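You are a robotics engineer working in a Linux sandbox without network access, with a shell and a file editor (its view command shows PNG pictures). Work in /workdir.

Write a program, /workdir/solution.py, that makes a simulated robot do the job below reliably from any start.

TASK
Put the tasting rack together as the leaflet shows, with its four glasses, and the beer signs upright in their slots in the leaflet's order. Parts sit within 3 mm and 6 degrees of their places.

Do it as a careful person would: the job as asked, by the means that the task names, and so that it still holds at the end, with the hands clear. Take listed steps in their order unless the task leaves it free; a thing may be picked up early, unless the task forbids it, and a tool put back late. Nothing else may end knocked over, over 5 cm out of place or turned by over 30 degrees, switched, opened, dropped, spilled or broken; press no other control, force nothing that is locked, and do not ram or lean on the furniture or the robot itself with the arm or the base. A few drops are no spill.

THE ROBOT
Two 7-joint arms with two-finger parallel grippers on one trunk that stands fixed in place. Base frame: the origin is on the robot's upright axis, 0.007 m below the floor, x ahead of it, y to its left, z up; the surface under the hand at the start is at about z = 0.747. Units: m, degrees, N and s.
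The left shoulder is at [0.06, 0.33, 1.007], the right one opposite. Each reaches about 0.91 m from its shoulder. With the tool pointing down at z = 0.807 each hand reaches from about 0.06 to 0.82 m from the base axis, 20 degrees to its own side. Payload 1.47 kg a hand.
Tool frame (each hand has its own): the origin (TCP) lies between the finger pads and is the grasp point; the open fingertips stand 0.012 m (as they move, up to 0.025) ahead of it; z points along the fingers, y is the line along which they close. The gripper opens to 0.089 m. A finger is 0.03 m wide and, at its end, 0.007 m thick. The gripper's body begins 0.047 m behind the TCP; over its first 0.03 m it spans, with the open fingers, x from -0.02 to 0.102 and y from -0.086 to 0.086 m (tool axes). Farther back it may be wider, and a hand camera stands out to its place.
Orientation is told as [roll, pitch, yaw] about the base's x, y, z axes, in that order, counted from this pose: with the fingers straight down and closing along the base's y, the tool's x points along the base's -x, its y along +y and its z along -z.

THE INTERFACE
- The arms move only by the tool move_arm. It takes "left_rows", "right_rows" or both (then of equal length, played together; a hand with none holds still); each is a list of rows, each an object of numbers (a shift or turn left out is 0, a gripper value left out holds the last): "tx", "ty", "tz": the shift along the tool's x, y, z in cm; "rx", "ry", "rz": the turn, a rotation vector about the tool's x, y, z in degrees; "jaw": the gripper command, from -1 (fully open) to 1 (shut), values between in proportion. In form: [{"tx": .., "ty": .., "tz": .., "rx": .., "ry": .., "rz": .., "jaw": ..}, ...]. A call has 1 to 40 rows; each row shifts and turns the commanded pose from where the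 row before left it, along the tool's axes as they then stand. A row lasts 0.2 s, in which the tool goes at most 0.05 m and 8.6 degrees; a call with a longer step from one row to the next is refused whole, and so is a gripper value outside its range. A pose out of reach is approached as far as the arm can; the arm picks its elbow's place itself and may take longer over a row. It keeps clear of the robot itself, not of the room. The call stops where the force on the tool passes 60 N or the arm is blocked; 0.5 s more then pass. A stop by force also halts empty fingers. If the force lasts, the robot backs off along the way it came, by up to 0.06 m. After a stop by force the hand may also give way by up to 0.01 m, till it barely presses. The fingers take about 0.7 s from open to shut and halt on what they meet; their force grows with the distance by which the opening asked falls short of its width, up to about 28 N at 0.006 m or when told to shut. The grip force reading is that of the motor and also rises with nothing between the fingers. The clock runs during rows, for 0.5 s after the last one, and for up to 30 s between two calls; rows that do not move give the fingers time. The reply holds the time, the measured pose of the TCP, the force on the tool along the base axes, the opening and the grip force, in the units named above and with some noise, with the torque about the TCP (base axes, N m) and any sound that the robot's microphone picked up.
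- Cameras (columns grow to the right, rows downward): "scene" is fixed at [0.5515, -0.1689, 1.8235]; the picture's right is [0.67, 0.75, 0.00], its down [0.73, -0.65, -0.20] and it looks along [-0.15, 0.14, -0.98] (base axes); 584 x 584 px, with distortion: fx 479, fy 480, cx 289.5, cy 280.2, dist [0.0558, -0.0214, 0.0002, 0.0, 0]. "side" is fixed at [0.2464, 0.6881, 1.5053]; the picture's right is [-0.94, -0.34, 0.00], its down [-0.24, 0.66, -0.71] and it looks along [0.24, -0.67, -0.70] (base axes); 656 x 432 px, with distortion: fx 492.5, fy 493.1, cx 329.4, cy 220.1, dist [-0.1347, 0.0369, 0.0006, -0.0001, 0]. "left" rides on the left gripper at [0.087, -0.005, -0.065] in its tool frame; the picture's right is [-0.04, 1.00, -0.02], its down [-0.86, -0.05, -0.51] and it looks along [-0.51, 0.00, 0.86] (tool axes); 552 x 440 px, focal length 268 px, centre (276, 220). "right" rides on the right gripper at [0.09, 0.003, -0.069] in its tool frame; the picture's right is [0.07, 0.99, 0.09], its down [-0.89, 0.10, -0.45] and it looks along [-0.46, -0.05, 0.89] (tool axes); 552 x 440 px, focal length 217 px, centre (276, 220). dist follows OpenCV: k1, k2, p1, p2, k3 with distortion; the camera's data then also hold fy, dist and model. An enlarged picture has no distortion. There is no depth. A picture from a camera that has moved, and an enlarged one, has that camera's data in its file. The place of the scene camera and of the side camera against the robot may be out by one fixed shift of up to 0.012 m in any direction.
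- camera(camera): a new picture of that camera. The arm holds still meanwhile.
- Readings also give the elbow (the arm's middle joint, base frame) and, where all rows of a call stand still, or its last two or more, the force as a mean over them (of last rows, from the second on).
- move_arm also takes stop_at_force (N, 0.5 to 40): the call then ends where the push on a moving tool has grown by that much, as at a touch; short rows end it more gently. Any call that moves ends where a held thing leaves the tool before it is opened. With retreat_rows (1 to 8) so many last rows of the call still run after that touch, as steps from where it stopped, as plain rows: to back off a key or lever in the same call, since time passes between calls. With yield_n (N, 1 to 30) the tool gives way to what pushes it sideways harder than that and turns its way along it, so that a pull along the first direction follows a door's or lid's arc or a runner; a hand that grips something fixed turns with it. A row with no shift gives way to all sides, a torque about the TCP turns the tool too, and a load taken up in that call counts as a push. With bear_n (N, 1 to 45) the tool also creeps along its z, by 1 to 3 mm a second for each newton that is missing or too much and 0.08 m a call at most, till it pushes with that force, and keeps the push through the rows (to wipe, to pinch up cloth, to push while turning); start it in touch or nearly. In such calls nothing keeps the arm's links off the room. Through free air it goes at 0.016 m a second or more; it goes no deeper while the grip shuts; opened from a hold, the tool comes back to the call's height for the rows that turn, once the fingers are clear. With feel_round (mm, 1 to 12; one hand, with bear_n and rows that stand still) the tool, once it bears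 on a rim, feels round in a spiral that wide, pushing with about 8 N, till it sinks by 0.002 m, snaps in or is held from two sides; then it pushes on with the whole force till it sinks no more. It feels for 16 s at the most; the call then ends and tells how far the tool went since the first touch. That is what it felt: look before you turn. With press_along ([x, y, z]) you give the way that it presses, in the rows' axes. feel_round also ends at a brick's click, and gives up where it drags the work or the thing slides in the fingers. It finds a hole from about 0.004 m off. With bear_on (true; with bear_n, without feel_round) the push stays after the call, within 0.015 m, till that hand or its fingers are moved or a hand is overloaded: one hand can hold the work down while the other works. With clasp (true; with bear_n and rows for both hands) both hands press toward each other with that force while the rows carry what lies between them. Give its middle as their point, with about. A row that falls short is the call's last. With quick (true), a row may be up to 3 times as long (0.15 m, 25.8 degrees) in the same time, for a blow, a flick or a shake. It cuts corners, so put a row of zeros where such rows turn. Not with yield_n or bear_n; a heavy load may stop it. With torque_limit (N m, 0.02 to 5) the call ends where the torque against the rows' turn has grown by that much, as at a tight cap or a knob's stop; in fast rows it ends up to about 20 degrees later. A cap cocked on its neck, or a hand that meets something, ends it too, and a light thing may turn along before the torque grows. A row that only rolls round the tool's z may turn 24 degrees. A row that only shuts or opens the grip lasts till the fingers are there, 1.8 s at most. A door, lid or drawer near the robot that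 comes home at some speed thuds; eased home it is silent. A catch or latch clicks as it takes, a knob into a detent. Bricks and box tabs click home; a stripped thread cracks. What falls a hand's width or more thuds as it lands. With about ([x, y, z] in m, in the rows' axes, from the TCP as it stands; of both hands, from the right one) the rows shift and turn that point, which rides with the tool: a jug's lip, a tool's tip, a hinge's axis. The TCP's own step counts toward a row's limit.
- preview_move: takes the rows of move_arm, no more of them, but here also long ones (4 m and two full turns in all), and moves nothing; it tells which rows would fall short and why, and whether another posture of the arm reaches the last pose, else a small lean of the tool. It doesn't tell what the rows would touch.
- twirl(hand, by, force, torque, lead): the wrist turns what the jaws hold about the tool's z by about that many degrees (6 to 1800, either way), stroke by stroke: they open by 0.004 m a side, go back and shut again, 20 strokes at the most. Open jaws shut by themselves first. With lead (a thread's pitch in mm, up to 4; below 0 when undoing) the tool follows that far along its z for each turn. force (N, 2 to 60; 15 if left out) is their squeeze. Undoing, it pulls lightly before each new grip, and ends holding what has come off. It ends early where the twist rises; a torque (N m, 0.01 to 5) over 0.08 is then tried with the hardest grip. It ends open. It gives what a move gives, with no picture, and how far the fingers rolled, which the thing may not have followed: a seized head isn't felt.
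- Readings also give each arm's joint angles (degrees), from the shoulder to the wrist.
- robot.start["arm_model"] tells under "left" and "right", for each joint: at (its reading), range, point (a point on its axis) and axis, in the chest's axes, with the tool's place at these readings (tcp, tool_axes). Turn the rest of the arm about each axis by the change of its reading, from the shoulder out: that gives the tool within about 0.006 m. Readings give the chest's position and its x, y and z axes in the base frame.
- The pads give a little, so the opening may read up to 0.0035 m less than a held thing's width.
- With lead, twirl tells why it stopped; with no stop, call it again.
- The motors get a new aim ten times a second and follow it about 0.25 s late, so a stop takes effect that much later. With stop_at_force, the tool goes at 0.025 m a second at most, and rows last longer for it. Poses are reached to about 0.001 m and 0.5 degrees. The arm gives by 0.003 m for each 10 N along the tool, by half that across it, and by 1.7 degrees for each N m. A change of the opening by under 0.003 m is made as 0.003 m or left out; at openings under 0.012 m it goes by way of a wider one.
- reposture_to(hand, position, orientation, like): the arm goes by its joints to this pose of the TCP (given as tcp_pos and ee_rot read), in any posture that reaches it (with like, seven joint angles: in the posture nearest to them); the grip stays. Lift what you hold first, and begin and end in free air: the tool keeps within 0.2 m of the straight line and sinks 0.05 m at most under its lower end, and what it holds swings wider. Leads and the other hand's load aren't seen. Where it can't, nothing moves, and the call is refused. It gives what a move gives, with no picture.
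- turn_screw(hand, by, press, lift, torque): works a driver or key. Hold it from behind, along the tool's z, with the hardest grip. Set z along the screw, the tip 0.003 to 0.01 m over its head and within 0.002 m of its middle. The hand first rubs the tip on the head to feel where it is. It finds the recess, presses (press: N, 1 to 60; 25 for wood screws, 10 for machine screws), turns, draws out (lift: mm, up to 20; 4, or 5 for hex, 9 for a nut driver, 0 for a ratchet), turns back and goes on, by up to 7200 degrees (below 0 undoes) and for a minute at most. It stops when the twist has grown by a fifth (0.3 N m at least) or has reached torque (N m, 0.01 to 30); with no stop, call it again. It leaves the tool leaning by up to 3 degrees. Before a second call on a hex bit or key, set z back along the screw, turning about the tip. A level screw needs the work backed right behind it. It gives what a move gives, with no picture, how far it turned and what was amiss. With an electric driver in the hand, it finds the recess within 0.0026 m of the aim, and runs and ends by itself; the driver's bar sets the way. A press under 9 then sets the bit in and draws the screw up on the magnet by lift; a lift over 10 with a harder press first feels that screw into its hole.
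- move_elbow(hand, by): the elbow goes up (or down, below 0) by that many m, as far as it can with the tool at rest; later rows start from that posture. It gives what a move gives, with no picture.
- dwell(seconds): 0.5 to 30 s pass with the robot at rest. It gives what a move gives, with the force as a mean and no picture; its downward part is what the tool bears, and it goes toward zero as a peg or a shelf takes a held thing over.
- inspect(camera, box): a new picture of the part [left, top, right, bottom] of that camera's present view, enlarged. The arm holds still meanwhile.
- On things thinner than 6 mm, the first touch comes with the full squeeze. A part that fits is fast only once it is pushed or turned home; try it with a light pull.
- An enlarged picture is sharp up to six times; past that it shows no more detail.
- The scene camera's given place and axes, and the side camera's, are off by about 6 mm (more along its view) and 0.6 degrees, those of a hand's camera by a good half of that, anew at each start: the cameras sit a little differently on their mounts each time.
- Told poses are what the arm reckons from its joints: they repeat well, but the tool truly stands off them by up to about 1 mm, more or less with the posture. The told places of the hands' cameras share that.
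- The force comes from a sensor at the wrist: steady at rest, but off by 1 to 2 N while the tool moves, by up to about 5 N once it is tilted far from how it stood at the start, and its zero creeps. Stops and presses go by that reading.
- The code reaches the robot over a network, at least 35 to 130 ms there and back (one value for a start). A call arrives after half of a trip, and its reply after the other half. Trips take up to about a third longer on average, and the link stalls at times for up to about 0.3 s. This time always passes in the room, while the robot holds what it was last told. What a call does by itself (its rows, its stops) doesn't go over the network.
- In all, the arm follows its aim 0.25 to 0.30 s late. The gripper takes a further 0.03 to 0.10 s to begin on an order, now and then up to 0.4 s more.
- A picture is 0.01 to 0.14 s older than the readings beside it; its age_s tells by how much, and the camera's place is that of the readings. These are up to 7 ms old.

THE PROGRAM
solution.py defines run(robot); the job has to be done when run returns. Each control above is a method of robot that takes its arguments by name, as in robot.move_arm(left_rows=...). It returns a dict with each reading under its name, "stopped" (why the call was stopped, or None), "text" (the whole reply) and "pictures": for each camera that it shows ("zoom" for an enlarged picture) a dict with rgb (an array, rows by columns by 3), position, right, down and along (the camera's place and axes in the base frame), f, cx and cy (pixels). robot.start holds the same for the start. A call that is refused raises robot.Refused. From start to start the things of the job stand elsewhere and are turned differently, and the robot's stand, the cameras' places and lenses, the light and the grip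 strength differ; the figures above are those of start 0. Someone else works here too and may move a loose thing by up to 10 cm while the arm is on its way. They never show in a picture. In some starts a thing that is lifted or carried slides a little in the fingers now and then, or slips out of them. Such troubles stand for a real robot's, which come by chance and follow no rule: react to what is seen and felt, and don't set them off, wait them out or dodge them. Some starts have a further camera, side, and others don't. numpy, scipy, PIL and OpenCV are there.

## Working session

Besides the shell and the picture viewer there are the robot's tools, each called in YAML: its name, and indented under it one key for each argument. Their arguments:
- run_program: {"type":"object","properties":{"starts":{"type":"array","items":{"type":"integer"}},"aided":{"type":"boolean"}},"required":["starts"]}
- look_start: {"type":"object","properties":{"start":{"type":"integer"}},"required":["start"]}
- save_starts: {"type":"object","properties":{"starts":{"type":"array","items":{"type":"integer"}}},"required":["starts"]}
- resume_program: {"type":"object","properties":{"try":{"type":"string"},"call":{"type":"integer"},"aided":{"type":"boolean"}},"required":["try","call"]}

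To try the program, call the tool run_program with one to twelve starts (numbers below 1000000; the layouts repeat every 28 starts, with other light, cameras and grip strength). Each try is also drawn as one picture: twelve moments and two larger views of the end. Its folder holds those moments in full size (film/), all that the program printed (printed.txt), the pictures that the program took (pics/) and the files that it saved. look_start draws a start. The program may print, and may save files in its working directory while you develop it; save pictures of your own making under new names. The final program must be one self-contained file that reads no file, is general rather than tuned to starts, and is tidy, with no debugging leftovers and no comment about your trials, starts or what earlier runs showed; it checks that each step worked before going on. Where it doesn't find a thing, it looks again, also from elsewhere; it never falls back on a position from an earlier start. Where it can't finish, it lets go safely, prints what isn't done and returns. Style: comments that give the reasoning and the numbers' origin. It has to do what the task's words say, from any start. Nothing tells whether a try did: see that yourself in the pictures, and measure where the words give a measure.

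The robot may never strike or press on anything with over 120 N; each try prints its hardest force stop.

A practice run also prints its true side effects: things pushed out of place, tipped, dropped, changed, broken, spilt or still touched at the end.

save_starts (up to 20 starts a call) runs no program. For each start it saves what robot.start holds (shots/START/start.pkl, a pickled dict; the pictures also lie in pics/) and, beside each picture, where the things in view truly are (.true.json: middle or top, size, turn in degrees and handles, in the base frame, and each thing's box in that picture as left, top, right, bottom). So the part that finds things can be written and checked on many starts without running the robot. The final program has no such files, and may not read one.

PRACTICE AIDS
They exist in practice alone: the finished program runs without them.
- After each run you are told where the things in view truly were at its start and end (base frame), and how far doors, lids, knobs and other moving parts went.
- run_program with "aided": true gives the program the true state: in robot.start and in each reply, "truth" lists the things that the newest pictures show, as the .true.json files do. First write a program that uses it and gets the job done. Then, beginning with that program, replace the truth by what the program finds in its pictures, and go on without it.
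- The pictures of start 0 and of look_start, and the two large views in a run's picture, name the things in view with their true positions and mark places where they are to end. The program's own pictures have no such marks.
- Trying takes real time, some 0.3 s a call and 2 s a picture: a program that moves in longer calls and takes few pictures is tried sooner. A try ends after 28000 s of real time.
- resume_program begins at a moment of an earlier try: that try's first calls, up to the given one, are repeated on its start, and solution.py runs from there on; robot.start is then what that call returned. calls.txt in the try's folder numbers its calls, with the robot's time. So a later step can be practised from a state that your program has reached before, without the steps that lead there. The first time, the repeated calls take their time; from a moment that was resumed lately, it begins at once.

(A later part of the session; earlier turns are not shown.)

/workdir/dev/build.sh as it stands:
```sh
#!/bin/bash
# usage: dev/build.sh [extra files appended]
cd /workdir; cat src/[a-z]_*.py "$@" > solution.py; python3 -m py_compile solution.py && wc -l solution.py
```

```bash
cd /workdir && cat dev/dbg.py dev/drop.py dev/t11.py dev/lib.py dev/d.sh dev/ed.py; cp -r src bak/src3
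```

```text
import pickle,time,traceback,sys
np.set_printoptions(precision=3,suppress=True,linewidth=200)
LOG=open('log.txt','w'); REC=[]; ST=dict(truth=[],t=0,n=0,J=None)
def log(*a): print('%4d %5.0f'%(ST['n'],ST['t']),*a,file=LOG,flush=True)
def mmdeg(T):
    s=six_of(T); return np.round(np.r_[s[:3]/MM,s[3:]/DEG],1)
def camname(v): return [c for c,m in ST['J'].rig.mounts.items() if m is v.mount][0]
def pack(v):
    if 'pack' not in v._derived: v._derived['pack']=cv2.imencode('.png',v.rgb)[1]
    return dict(rgb=v._derived['pack'],told=v.told,focal=v.focal,centre=v.centre,dist=v.distortion,cam=camname(v),wobble=v.wobble.T,screens=v.screens)
class Spy:
    def __init__(s,r): s._r=r; s.start=r.start; s.Refused=r.Refused
    def __getattr__(s,n):
        f=getattr(s._r,n)
        def g(**k):
            ST['n']+=1; r=f(**k)
            if 'time' in r: ST['t']=r['time']; ST['last']=r
            if r.get('truth') and n in('camera','inspect'): ST['truth']=[t for t in ST['truth'] if ST.get('tn')==ST['n']-1]+r['truth']; ST['tn']=ST['n']
            return r
        return g
def edge(a):
    J=ST['J']
    if J.table is None: return 0
    l=apply(inverse(J.table[0]),a.posture.centres[2:]); return -(np.maximum(l[:,0]-J.table[1][0],np.abs(l[:,1])-J.table[1][1])+a.posture.radii[2:]).max()/MM
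_f=Arm.follow
def follow(self,poses,width=None,**o):
    r=_f(self,poses,width,**o); p=Posture(self.shoulder,self.tool); L=ST['last']
    log('   ',self.side[0],len(poses),np.round(self.tool[:3,3],4),'e',mmdeg(inverse(poses[-1])@self.tool)[:3],'w%.1f'%(self.width/MM),'F',self.force,'M',L[self.side+'_wrist_torque'],'spin %.0f'%(p.spin/DEG),'elb %.0f'%((self.posture.elbow-p.elbow)[1]*self.outward/MM),'edge %.0f'%edge(self),'j3 %.0f'%self.joints[2],'gap %.0f'%(self.posture.gap(self.other.posture)/MM),o or '',(r or '')[:70],[l for l in L['text'].split('\n') if 'sound' in l or 'heard' in l] or '')
    return r
Arm.follow=follow
def bodies_of(J): return [J.leaflet,J.paddle,J.block,J.rest,J.rail,*J.uprights,*J.signs,*J.glasses]
def snap(tag,views,**k):
    J=ST['J']; B=bodies_of(J)
    REC.append(dict(tag=tag,n=ST['n'],views=[pack(v) for v in views],T=[b.T for b in B],known=[b in J.known for b in B],mounts={c:m.T for c,m in J.rig.mounts.items()},size=J.size.mm,lsize=J.leaflet.size.mm,table=J.table,table_z=J.table_z,truth=ST['truth'],**{a:(B.index(b) if isinstance(b,Body) else b) for a,b in k.items()}))
def terr(b):
    c=b.corners(); c=(c.min(0)+c.max(0))/2
    T=[t for t in ST['truth'] if t['name'].endswith(b.name)]
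    return min((np.round((c-t['centre'])/MM,1) for t in T),key=norm) if T else ''
def wrapm(cls,name,pre=None,post=None):
    f=getattr(cls,name)
    def g(self,*a,**k):
        c=pre(self,*a,**k) if pre else None
        r=f(self,*a,**k)
        if post: post(self,c,r,*a,**k)
        return r
    setattr(cls,name,g)
def sup(J,views,b): return [(camname(v)[0],'%.2f/%d'%support([v],b,J.known)) for v in views]
def pre_m(J,views,part,*loose): snap('measure',views,part=part,prior=loose); return part.T
wrapm(Assembler,'measure',pre_m,lambda J,T,r,views,part,*a: log('  measure#%d'%(len(REC)-1),part.name,mmdeg(inverse(T)@part.T),sup(J,views,part),terr(part)))
def pre_h(J,views,h): snap('holder',views,part=h); return h.T
wrapm(Assembler,'follow_holder',pre_h,lambda J,T,r,views,h: log('  '+h.name+'#%d'%(len(REC)-1),mmdeg(inverse(T)@h.T)[[0,1,5]],sup(J,views,h),[mmdeg(v.wobble.T)[:3] for v in views]))
wrapm(Planner,'first_leg',None,lambda P,c,r,seat: log('PLAN',P.part.name,'%.2f'%r.cost,r.arm.side,'w%.0f'%(r.grasp.width/MM),r.grasp.kind,np.round(r.grasp.T[:3,3]/MM),'from',r.source[:3,3],'to',r.seat.T[:3,3],r.seat.holder and r.seat.holder.name,'RELAY'*int(norm(r.seat.T[:3,3]-seat.T[:3,3])>0.002)))
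wrapm(Assembler,'inspect',None,lambda J,c,r,part,seat: log('SITS',part.name,mmdeg(inverse(seat.T)@part.T),bool(part.seat)))
wrapm(Arm,'reposture',None,lambda a,c,r,q: log('    repost',a.side[0],q,a.joints,a.tool[:3,3]))
_st=Surveyor.settle
def settle(J,views,body,guess,*priors):
    if ST.get('fp') and len(priors)==2: body.T=guess; snap('guess',views,part=body,prior=priors)
    r=_st(J,views,body,guess,*priors)
    if ST.get('fp') and len(priors)==1: log('   guess#%d'%(len(REC)-1),'%.2f'%r,body.T[:3,3],np.round(body.T[2,:3],2),sup(J,views,body),terr(body))
    return r
Surveyor.settle=settle
wrapm(Surveyor,'find_part',lambda J,*a:ST.update(fp=1),lambda J,c,r,p,*a:(ST.update(fp=0),log('find_part',r,p.name,p.T[:3,3])))
wrapm(Surveyor,'resting_guesses',lambda J,v,p,*a:snap('resting',v,part=p,args=a),lambda J,c,r,v,p,*a:log('resting#%d'%(len(REC)-1),a,[(round(float(b),2),round(float(s),2)) for (b,_),(s,_) in zip(*J.dbg)]))
for n in ('find_holder','find_glasses','first_look'):
    wrapm(Surveyor,n,lambda J,v,*a,n=n,**k:snap(n,v,**({'part':a[0],'args':a[1:]} if a else {})),lambda J,c,r,v,*a,n=n,**k: log(n+'#%d'%(len(REC)-1),r,len(v),(a[0].name,a[0].T[:3,3],'lean %.0f'%(lean_of(a[0].T)/DEG),sup(J,v,a[0]),terr(a[0])) if a else ''))
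wrapm(Surveyor,'read_leaflet',None,lambda J,c,r,*a: log('leaflet',a,None if r is None else np.round(r).tolist()))
wrapm(Surveyor,'sign_colours',None,lambda J,c,r,*a: log('colours',None if r is None else np.round(r).tolist()))
_ds=drawn_signs
def drawn_signs(v,l): snap('leaflet',[v]); return _ds(v,l)
_lh=lettering_height
def lettering_height(v,s,b): snap('lettering',[v],part=s); r=_lh(v,s,b); log('lettering#%d'%(len(REC)-1),r); return r
wrapm(Surveyor,'gauge_cameras',None,lambda J,c,r: log('gauged',r,len(J.gauged),'size %.4f z %.4f'%(J.size.mm/MM,J.table_z),'wob',np.max([np.abs(mmdeg(v.wobble.T)) for v in J.gauged],0)))
wrapm(Mover,'__init__',lambda J,r: ST.update(J=J))
wrapm(Assembler,'review',None,lambda J,c,r: log('review',r))
wrapm(Mishap,'__init__',lambda m,*a: log('MISHAP',*a))
def verdict(robot):
    J=ST['J']; TR={}
    for c in ('scene','left','right'):
        for t in robot.camera(camera=c).get('truth') or []: TR[t['name'],tuple(t['centre'])]=t
    TR=list(TR.values()); P=[t for t in TR if 'paddle' in t['name']]
    if not P: return 'no truth'
    mm=J.size.mm; yaw=yaw_of(J.paddle.T); U=[t['centre'] for t in TR if 'upright' in t['name']]
    if len(U)==2: yaw+=wrap(np.arctan2(*np.subtract(*U)[1::-1])-yaw,np.pi)
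    F=flat([*P[0]['centre'][:2],P[0]['foot_top_z'][1]],yaw)@shift(x=-41*mm)
    if len(U)==2:
        d=apply(inverse(F),np.mean(U,0))-np.array([0,RACK_Y,21])*mm
        if norm(d)<0.003: F=F@shift(*d[:2])
    want={'upright':[(x,RACK_Y,21) for x in(-MORTISE_X,MORTISE_X)],'rail':[(0,RACK_Y,48.1)],'sign':[(x,SLOT_Y,12.4) for x in STATIONS],'glass':[(x,RACK_Y,47.3) for x in STATIONS]}
    out=[]; order=''; ok=abs(wrap(yaw/DEG-P[0]['yaw'],180))<2
    for n,W in want.items():
        C=[t for t in TR if t['name'].endswith(n)]; e=[]
        for w in W:
            if not C: e.append(999); continue
            d=[norm(apply(inverse(F),t['centre'])-np.array(w)*mm)/MM for t in C]; t=C[int(np.argmin(d))]
            e.append(round(min(d),1)); ok&=t['tilt']<=5
            if n=='sign': order+=t['name'][0]+('/%d'%t['tilt'] if t['tilt'] else '')
        out.append(n[0]+str(e)); ok&=max(e)<3
    return ('OK ' if ok else 'BAD ')+order+' '+' '.join(out).replace('np.float64','')
_run=run
def run(robot):
    t0=time.process_time()
    try: _run(Spy(robot))
    except Exception as e:
        log(traceback.format_exc()); print('CRASH',repr(e))
    log('cpu',time.process_time()-t0)
    pickle.dump(REC,open('rec.pkl','wb'))
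    v=verdict(robot); log('VERDICT',v); print(v)

# practice only: open the fingers once during the first carry of each chosen part
DROPS=dict(upright=2,rail=0,sign=4,glass=0)
DROPPED=set()
_roam=Mover.roam
def roam(J,arm,path,width):
    p=arm.load
    if p is None or p in DROPPED or DROPS[p.name]<=0 or len(path)<6: return _roam(J,arm,path,width)
    DROPPED.add(p); DROPS[p.name]-=1
    rng=np.random.default_rng(int(abs(arm.tool[0,3])*1e5)+ST['n'])
    k=int(rng.integers(3,len(path)+1)); path=path+[path[-1]]*3; rows=[]
    for i,pose in enumerate(path[:min(k+3,40)]):
        step=six_of(inverse(arm.command)@pose)*np.repeat([100,1/DEG],3); rows.append(dict(zip(ROW_KEYS,step.tolist()))); arm.command=pose
    for r in rows[-3:]: r['jaw']=float(np.clip(1-2*(arm.width+0.02)/OPEN,-1,1))
    arm.update(arm.robot.move_arm(**{arm.side+'_rows':rows})); arm.load=None; arm.command=arm.tool
    log('DROP',p.name,k,'of',len(path)-3,p.T[:3,3])
    raise Mishap('dropped on purpose')
Mover.roam=roam
_ia=Assembler.install_all
def install_all(J,places):
    places=list(places)
    try: _ia(J,places)
    except Mishap:
        if places[0][0].name!='sign' or DROPS['glass']<=0: raise
    if places[0][0].name=='sign' and DROPS['glass']<=0: raise Mishap('end of the drop test')
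Assembler.install_all=install_all
wrapm(Assembler,'install',None,lambda J,c,r,p,*a,**k: log('INSTALLED',p.name,r))
exec(open('/workdir/dev/lib.py').read())
def drawall(v,b):
    im=(255*(v.rgb/255.)**0.7).astype(np.uint8); return im
R=recs(sys.argv[1]); ims=[]
idx=list(map(int,sys.argv[2:])) or [i for i,r in enumerate(R) if r['tag']=='resting']
for i in idx:
    J,V,p=restore(R[i]); t0=time.time(); G=J.resting_guesses(V,p,*R[i]['args'])
    TR=np.array([t['centre'] for t in R[i]['truth'] if t['name'].endswith(p.name)])
    TR=[t for t in TR if all(norm(t-b.corners().mean(0))>0.008 for b in J.known if b.name==p.name)] or [np.zeros(3)]
    print(i,p.name,[v.cam for v in V],'%.1fs'%(time.time()-t0),TR[0])
    for (b,s),(sc,T) in zip(*J.dbg): print('   busy %.3f'%b,np.round((s[:3,3]-TR[0])/MM),'score %.2f'%sc,np.round((p.corners(T).mean(0)-TR[0])/MM),np.round(T[2,:3],2))
    p.T=G[0]; ims+=[draw(v,[p]) for v in V[:2]]
mont(ims[:6],cols=2)
import glob,pickle,sys,json,time
sys.path.insert(0,'/workdir/dev')
from mont import mont
from summ import truth
from rect import loadpic
for _f in sorted(glob.glob('/workdir/src/[a-z]_*.py')): exec(compile(open(_f).read(),_f,'exec'))
np.set_printoptions(precision=4,suppress=True,linewidth=160)
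def draw(view,bodies,others=(),gam=0.7,up=1):
    im=(255*(view.rgb/255.)**gam).astype(np.uint8)
    if up>1: im=cv2.resize(im,None,fx=up,fy=up,interpolation=cv2.INTER_CUBIC)
    for b in bodies:
        e=Edges(view,b,[*bodies,*others],12)
        for p,m in zip(e.pixels,e.matched()):
            q=((p+0.5)*up-0.5)*16
            cv2.circle(im,(int(q[0]),int(q[1])),18,(0,255,0) if m else (255,0,0),-1,cv2.LINE_AA,4)
    return im
def mmdeg(T):
    s=six_of(T); return np.round(np.r_[s[:3]/MM,s[3:]/DEG],2)
def tool_of(r,h): return frame(r[h+'_tcp_pos'],Rotation.from_euler('xyz',r[h+'_ee_rot'],degrees=True).as_matrix())@FINGERS_DOWN
def start_views(s,cams=('left','right','scene')):
    d=pickle.load(open(f'/workdir/shots/{s}/start.pkl','rb')); V=[]
    for c in cams:
        scr=[]
        for h in ('left','right'):
            T=tool_of(d,h); S=np.array(d['arm_model'][h]['point'][0])+d['chest position']
            scr+=finger_boxes(T,OPEN)+palm_boxes(T)+([] if h==c else camera_boxes(T)+Posture(S,T,np.array(d[h+'_elbow'])).boxes())
        V.append(View(d['pictures'][c],Error(),screens=scr))
    return V
def unpack(p,mounts):
    T=p['told']; pic=dict(rgb=p['rgb'],position=T[:3,3],right=T[:3,0],down=T[:3,1],along=T[:3,2],f=p['focal'][0],fy=p['focal'][1],cx=p['centre'][0]+.5,cy=p['centre'][1]+.5,dist=p['dist'])
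    v=View(pic,mounts[p['cam']],Error(p['wobble']),p['screens']); v.cam=p['cam']; return v
class _R: Refused=Exception; start=pickle.load(open('/workdir/shots/0/start.pkl','rb'))
def bodies_of(J): return [J.leaflet,J.paddle,J.block,J.rest,J.rail,*J.uprights,*J.signs,*J.glasses]
def rundir(n): return sorted(glob.glob('/workdir/runs/%03d_*'%int(n) if '_' not in str(n) else '/workdir/runs/%03d_start%s'%(int(n.split('_')[0]),n.split('_')[1])))[0]
def recs(n): return pickle.load(open(rundir(n)+'/rec.pkl','rb'))
def restore(r):
    J=Assembler(_R); B=bodies_of(J); J.size.mm=r['size']; J.leaflet.size.mm=r['lsize']; J.table=r['table']; J.table_z=r['table_z']
    for b,T in zip(B,r['T']): b.T=T
    J.known=[b for b,k in zip(B,r['known']) if k]
    for c,T in r['mounts'].items(): J.rig.mounts[c].T=T
    V=[unpack(dict(p,rgb=cv2.imdecode(p['rgb'],1)),J.rig.mounts) for p in r['views']]
    return J,V,(B[r['part']] if 'part' in r else None)
#!/bin/bash
# digest of a drop run
grep -E "DROP|MISHAP|PLAN|INSTALLED|resting|lettering|guess#[0-9]+ 0\.[6-9]|blocked|Trace" runs/$1/log.txt | grep -v "on purpose" | sed -E 's/array//g; s/ +/ /g; s/, /,/g' | cut -c1-${2:-170}
def sub(name,*pairs):
    import glob
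    p=glob.glob(f'/workdir/src/{name}_*.py')[0] if len(name)==1 else name
    s=open(p).read()
    for a,b in zip(pairs[::2],pairs[1::2]):
        if isinstance(a,tuple):
            i=s.index(a[0]); j=s.index(a[1],i+1) if a[1] else len(s); s=s[:i]+b+s[j:]
        else:
            assert s.count(a)==1,(name,s.count(a),a); s=s.replace(a,b)
    open(p,'w').write(s)
```

```bash
cd /workdir && ls runs | tail -20; ls runs/018_start0; cat dev/s.py; for f in runs/017_start23/*.txt runs/017_start23/*.json; do echo == $f; head -c 600 $f; done 2>/dev/null
```

```text
015_start19
015_start20
016_start20
016_start8
017_start13
017_start18
017_start19
017_start23
017_start24
017_start25
017_start26
017_start27
017_start3
017_start6
017_start7
017_start8
018_start0
018_start1
018_start2
018_start23
calls.txt
film
film.png
log.txt
pics
printed.txt
rec.pkl
solution.py
# summary of a batch
import glob,sys,re
for d in sorted(glob.glob('/workdir/runs/%03d_*'%int(sys.argv[1])),key=lambda d:int(d.split('start')[1])):
    try: L=open(d+'/log.txt').read().split('\n')
    except Exception: print(d,'no log'); continue
    ins=[l for l in L if "'stop_at_force': 5" in l]; miss=[l.split()[0] for l in ins if abs(float(re.search(r'e \[(.*?)\]',l).group(1).split()[2]))>3.5]
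    f=lambda k,g: g([float(m) for l in L for m in re.findall(' '+k+r' (-?\d+)',l)] or [0])
    print(d.split('start')[1],'|',L[-2][:11],L[-2][19:28],'ins',len(ins),'miss',miss,'edge',f('edge',min),'gap',f('gap',min),'elb',f('elb',max),'relay',sum('RELAY' in l for l in L),[l[:4]+l[17:60] for l in L if 'MISHAP' in l][:6])
== runs/017_start23/calls.txt
1 1.4 s reposture_to
2 2.7 s reposture_to
3 9.2 s move_arm
4 9.3 s inspect
5 13.0 s move_arm
6 16.2 s move_arm
7 16.3 s inspect
8 17.7 s reposture_to
9 21.3 s move_arm
10 21.4 s inspect
11 25.0 s move_arm
12 25.1 s inspect
13 27.6 s move_arm
14 30.5 s move_arm
15 30.6 s inspect
16 32.0 s reposture_to
17 35.8 s move_arm
18 39.0 s move_arm
19 39.1 s inspect
20 40.6 s reposture_to
21 44.4 s move_arm
22 48.0 s move_arm
23 48.1 s inspect
24 49.7 s reposture_to
25 51.7 s move_arm
26 55.1 s move_arm
27 55.2 s inspect
28 58.4 s move_arm
29 58.5 s camera
30 61.5 s move_arm
31 61.6 s camera
32 61.6 s ca== runs/017_start23/log.txt
   1     1     repost l [-45.761  -9.631  24.209 116.072   4.12   72.77  156.91 ] [-43.9  -9.8  22.4 116.4   3.9  72.5 157.1] [0.468 0.475 1.029]
   2     3     repost l [-19.621  -8.72   -0.    116.095  -0.     72.627 158.   ] [-20.7  -9.    1.  116.5   0.2  72.2 157.7] [0.468 0.476 1.029]
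   2     3 first_look#0 True 3 
   3     9     l 16 [0.469 0.189 0.97 ] e [-0.6 -0.2 -0.9] w88.8 F [-0.3  0.2 -0.1] M [0.0, -0.02, -0.01] spin 273 elb -2 edge 346 j3 9 gap 74   
   5    13     r 14 [ 0.42  -0.25   1.015] e [-0.2 -0.4 -0. ] w88.8 F [0.  0.3 0.1] M [-0.05, 0.0, 0.01] spin 270 elb 2 edge 46 j3== runs/017_start23/printed.txt
Looking again: the left arm stopped: stopped in row 12 (left hand): the held thing left the tool; the commanded pose is now the measured one.
Looking again: no hand can bring the upright to its place.
Looking again: the right arm stopped: stopped in row 8 (right hand): the arm was blocked (forearm on something outside); the commanded pose is now the measured one.
Looking again: no hand can bring the upright to its place.
Looking again: the right arm stopped: stopped in row 4 (right hand): the arm was blocked; the commanded pose is now the measured one.
Looking again: the right arm stopped: sto== runs/017_start23/*.json
```

```bash
cd /workdir && dev/build.sh
```

```text
2370 solution.py
```

run_program:
  starts: [56,57,58,60]

```text
start 56: the program ran to its end; ended at 435 s after 239 calls; force stops 0; side effects: none; picture: runs/019_start56/film.png
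truly, at the start (base frame, m): tasting paddle middle [0.46, -0.058, 0.756], turned -108.0 degrees; rack upright middle [0.407, -0.436, 0.786], turned 94.0 degrees; rack upright middle [0.509, -0.429, 0.786], turned 92.0 degrees; glass rail middle [0.635, -0.054, 0.764], turned -95.0 degrees; tasting glass middle [0.34, 0.001, 0.794], turned 124.0 degrees; tasting glass middle [0.396, 0.334, 0.794], turned 171.0 degrees; tasting glass middle [0.399, 0.172, 0.794], turned -103.0 degrees; tasting glass middle [0.667, 0.391, 0.794], turned 123.0 degrees; red beer sign middle [0.426, -0.352, 0.777], turned 94.0 degrees; green beer sign middle [0.373, -0.355, 0.777], turned 94.0 degrees; yellow beer sign middle [0.479, -0.348, 0.777], turned 94.0 degrees; black beer sign middle [0.533, -0.345, 0.777], turned 94.0 degrees; slotted block middle [0.455, -0.386, 0.756], turned -86.0 degrees; rack leaflet middle [0.821, -0.102, 0.89], turned -99.0 degrees; wooden rest middle [0.613, -0.017, 0.752], turned -110.0 degrees
truly, at the end (base frame, m): tasting paddle middle [0.46, -0.057, 0.756], turned -108.0 degrees; rack upright middle [0.54, 0.119, 0.786], turned 72.0 degrees; rack upright middle [0.447, -0.167, 0.786], turned 72.0 degrees; glass rail middle [0.494, -0.024, 0.812], turned -108.0 degrees; tasting glass middle [0.526, 0.072, 0.813], turned 136.0 degrees; tasting glass middle [0.504, 0.008, 0.813], turned -177.0 degrees; tasting glass middle [0.484, -0.057, 0.813], turned -90.0 degrees; tasting glass middle [0.463, -0.122, 0.813], turned 135.0 degrees; red beer sign middle [0.469, 0.091, 0.777], turned 72.0 degrees; green beer sign middle [0.449, 0.026, 0.777], turned 72.0 degrees; yellow beer sign middle [0.428, -0.039, 0.777], turned 72.0 degrees; black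 beer sign middle [0.406, -0.103, 0.777], turned 72.0 degrees; wooden rest middle [0.613, -0.017, 0.752], turned -110.0 degrees; rack leaflet middle [0.821, -0.102, 0.89], turned -99.0 degrees; slotted block middle [0.455, -0.386, 0.756], turned -87.0 degrees
The rack is complete.

start 57: the program ran to its end; ended at 441 s after 240 calls; force stops 0; side effects: none; picture: runs/019_start57/film.png
truly, at the start (base frame, m): tasting paddle middle [0.45, 0.063, 0.749], turned 81.0 degrees; rack upright middle [0.385, -0.348, 0.779], turned 86.0 degrees; rack upright middle [0.487, -0.355, 0.779], turned 86.0 degrees; glass rail middle [0.579, 0.124, 0.758], turned 107.0 degrees; tasting glass middle [0.287, 0.117, 0.787], turned -171.0 degrees; tasting glass middle [0.489, 0.472, 0.787], turned 28.0 degrees; tasting glass middle [0.391, 0.385, 0.787], turned 105.0 degrees; tasting glass middle [0.632, 0.335, 0.787], turned -2.0 degrees; red beer sign middle [0.416, -0.268, 0.771], turned 86.0 degrees; green beer sign middle [0.363, -0.264, 0.771], turned 86.0 degrees; yellow beer sign middle [0.521, -0.276, 0.771], turned -94.0 degrees; black beer sign middle [0.468, -0.272, 0.771], turned -94.0 degrees; slotted block middle [0.439, -0.306, 0.749], turned -94.0 degrees; wooden rest middle [0.577, 0.102, 0.746], turned -99.0 degrees; rack leaflet middle [0.777, -0.02, 0.867], turned -85.0 degrees
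truly, at the end (base frame, m): tasting paddle middle [0.451, 0.063, 0.749], turned 81.0 degrees; rack upright middle [0.401, -0.121, 0.779], turned 81.0 degrees; rack upright middle [0.447, 0.173, 0.779], turned 80.0 degrees; glass rail middle [0.424, 0.026, 0.805], turned 81.0 degrees; tasting glass middle [0.441, 0.125, 0.805], turned -180.0 degrees; tasting glass middle [0.409, -0.074, 0.805], turned 21.0 degrees; tasting glass middle [0.419, -0.007, 0.805], turned 96.0 degrees; tasting glass middle [0.429, 0.059, 0.805], turned -8.0 degrees; red beer sign middle [0.464, -0.083, 0.771], turned 80.0 degrees; green beer sign middle [0.475, -0.016, 0.771], turned 81.0 degrees; yellow beer sign middle [0.486, 0.05, 0.771], turned -99.0 degrees; black beer sign middle [0.497, 0.117, 0.771], turned -99.0 degrees; slotted block middle [0.439, -0.306, 0.749], turned -94.0 degrees; rack leaflet middle [0.777, -0.02, 0.867], turned -85.0 degrees; wooden rest middle [0.577, 0.102, 0.746], turned -99.0 degrees
The rack is complete.

start 58: the program ran to its end; ended at 434 s after 243 calls; force stops 0; side effects: none; picture: runs/019_start58/film.png
truly, at the start (base frame, m): tasting paddle middle [0.465, 0.016, 0.75], turned 91.0 degrees; rack upright middle [0.479, -0.383, 0.779], turned 53.0 degrees; rack upright middle [0.558, -0.441, 0.779], turned 53.0 degrees; glass rail middle [0.688, -0.043, 0.759], turned -80.0 degrees; tasting glass middle [0.483, 0.257, 0.787], turned -97.0 degrees; tasting glass middle [0.37, 0.328, 0.787], turned 50.0 degrees; tasting glass middle [0.675, 0.312, 0.787], turned -39.0 degrees; tasting glass middle [0.756, 0.211, 0.787], turned -140.0 degrees; red beer sign middle [0.627, -0.394, 0.771], turned 53.0 degrees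; green beer sign middle [0.504, -0.303, 0.771], turned 53.0 degrees; yellow beer sign middle [0.586, -0.364, 0.771], turned 53.0 degrees; black beer sign middle [0.545, -0.333, 0.771], turned 53.0 degrees; slotted block middle [0.545, -0.376, 0.75], turned -127.0 degrees; wooden rest middle [0.681, -0.047, 0.747], turned -83.0 degrees
truly, at the end (base frame, m): tasting paddle middle [0.466, 0.016, 0.75], turned 91.0 degrees; rack upright middle [0.451, -0.167, 0.779], turned 91.0 degrees; rack upright middle [0.444, 0.121, 0.779], turned 91.0 degrees; glass rail middle [0.448, -0.023, 0.804], turned -89.0 degrees; tasting glass middle [0.445, 0.074, 0.805], turned -94.0 degrees; tasting glass middle [0.45, -0.121, 0.805], turned 21.0 degrees; tasting glass middle [0.447, 0.009, 0.805], turned -37.0 degrees; tasting glass middle [0.449, -0.057, 0.805], turned 162.0 degrees; red beer sign middle [0.505, -0.12, 0.771], turned 91.0 degrees; green beer sign middle [0.504, -0.054, 0.771], turned 91.0 degrees; yellow beer sign middle [0.502, 0.01, 0.771], turned 91.0 degrees; black beer sign middle [0.501, 0.075, 0.771], turned 91.0 degrees; wooden rest middle [0.68, -0.047, 0.747], turned -83.0 degrees; slotted block middle [0.544, -0.376, 0.75], turned -127.0 degrees
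The rack is complete.

start 60: the program ran to its end; ended at 464 s after 247 calls; force stops 0; side effects: none; picture: runs/019_start60/film.png
truly, at the start (base frame, m): tasting paddle middle [0.5, 0.117, 0.755], turned -97.0 degrees; rack upright middle [0.426, -0.241, 0.784], turned 97.0 degrees; rack upright middle [0.523, -0.229, 0.784], turned 97.0 degrees; glass rail middle [0.666, -0.028, 0.765], turned 80.0 degrees; tasting glass middle [0.78, 0.4, 0.791], turned 33.0 degrees; tasting glass middle [0.421, 0.302, 0.791], turned 148.0 degrees; tasting glass middle [0.628, 0.244, 0.791], turned 103.0 degrees; tasting glass middle [0.649, 0.429, 0.791], turned 104.0 degrees; red beer sign middle [0.49, -0.155, 0.776], turned -83.0 degrees; green beer sign middle [0.541, -0.149, 0.776], turned -83.0 degrees; yellow beer sign middle [0.44, -0.161, 0.776], turned 97.0 degrees; black beer sign middle [0.39, -0.167, 0.776], turned 97.0 degrees; slotted block middle [0.469, -0.192, 0.755], turned -83.0 degrees; wooden rest middle [0.666, -0.028, 0.753], turned -100.0 degrees; rack leaflet middle [0.853, 0.016, 0.871], turned -93.0 degrees
truly, at the end (base frame, m): tasting paddle middle [0.501, 0.117, 0.755], turned -97.0 degrees; rack upright middle [0.542, 0.295, 0.784], turned 83.0 degrees; rack upright middle [0.508, 0.013, 0.784], turned 82.0 degrees; glass rail middle [0.525, 0.154, 0.809], turned 83.0 degrees; tasting glass middle [0.521, 0.122, 0.809], turned 86.0 degrees; tasting glass middle [0.53, 0.187, 0.809], turned 141.0 degrees; tasting glass middle [0.537, 0.249, 0.809], turned 97.0 degrees; tasting glass middle [0.515, 0.058, 0.809], turned 98.0 degrees; red beer sign middle [0.483, 0.256, 0.776], turned -97.0 degrees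; green beer sign middle [0.475, 0.193, 0.776], turned -98.0 degrees; yellow beer sign middle [0.467, 0.129, 0.776], turned 83.0 degrees; black beer sign middle [0.459, 0.065, 0.776], turned 83.0 degrees; wooden rest middle [0.666, -0.028, 0.753], turned -100.0 degrees; slotted block middle [0.469, -0.192, 0.755], turned -83.0 degrees; rack leaflet middle [0.853, 0.016, 0.871], turned -93.0 degrees
The rack is complete.
```

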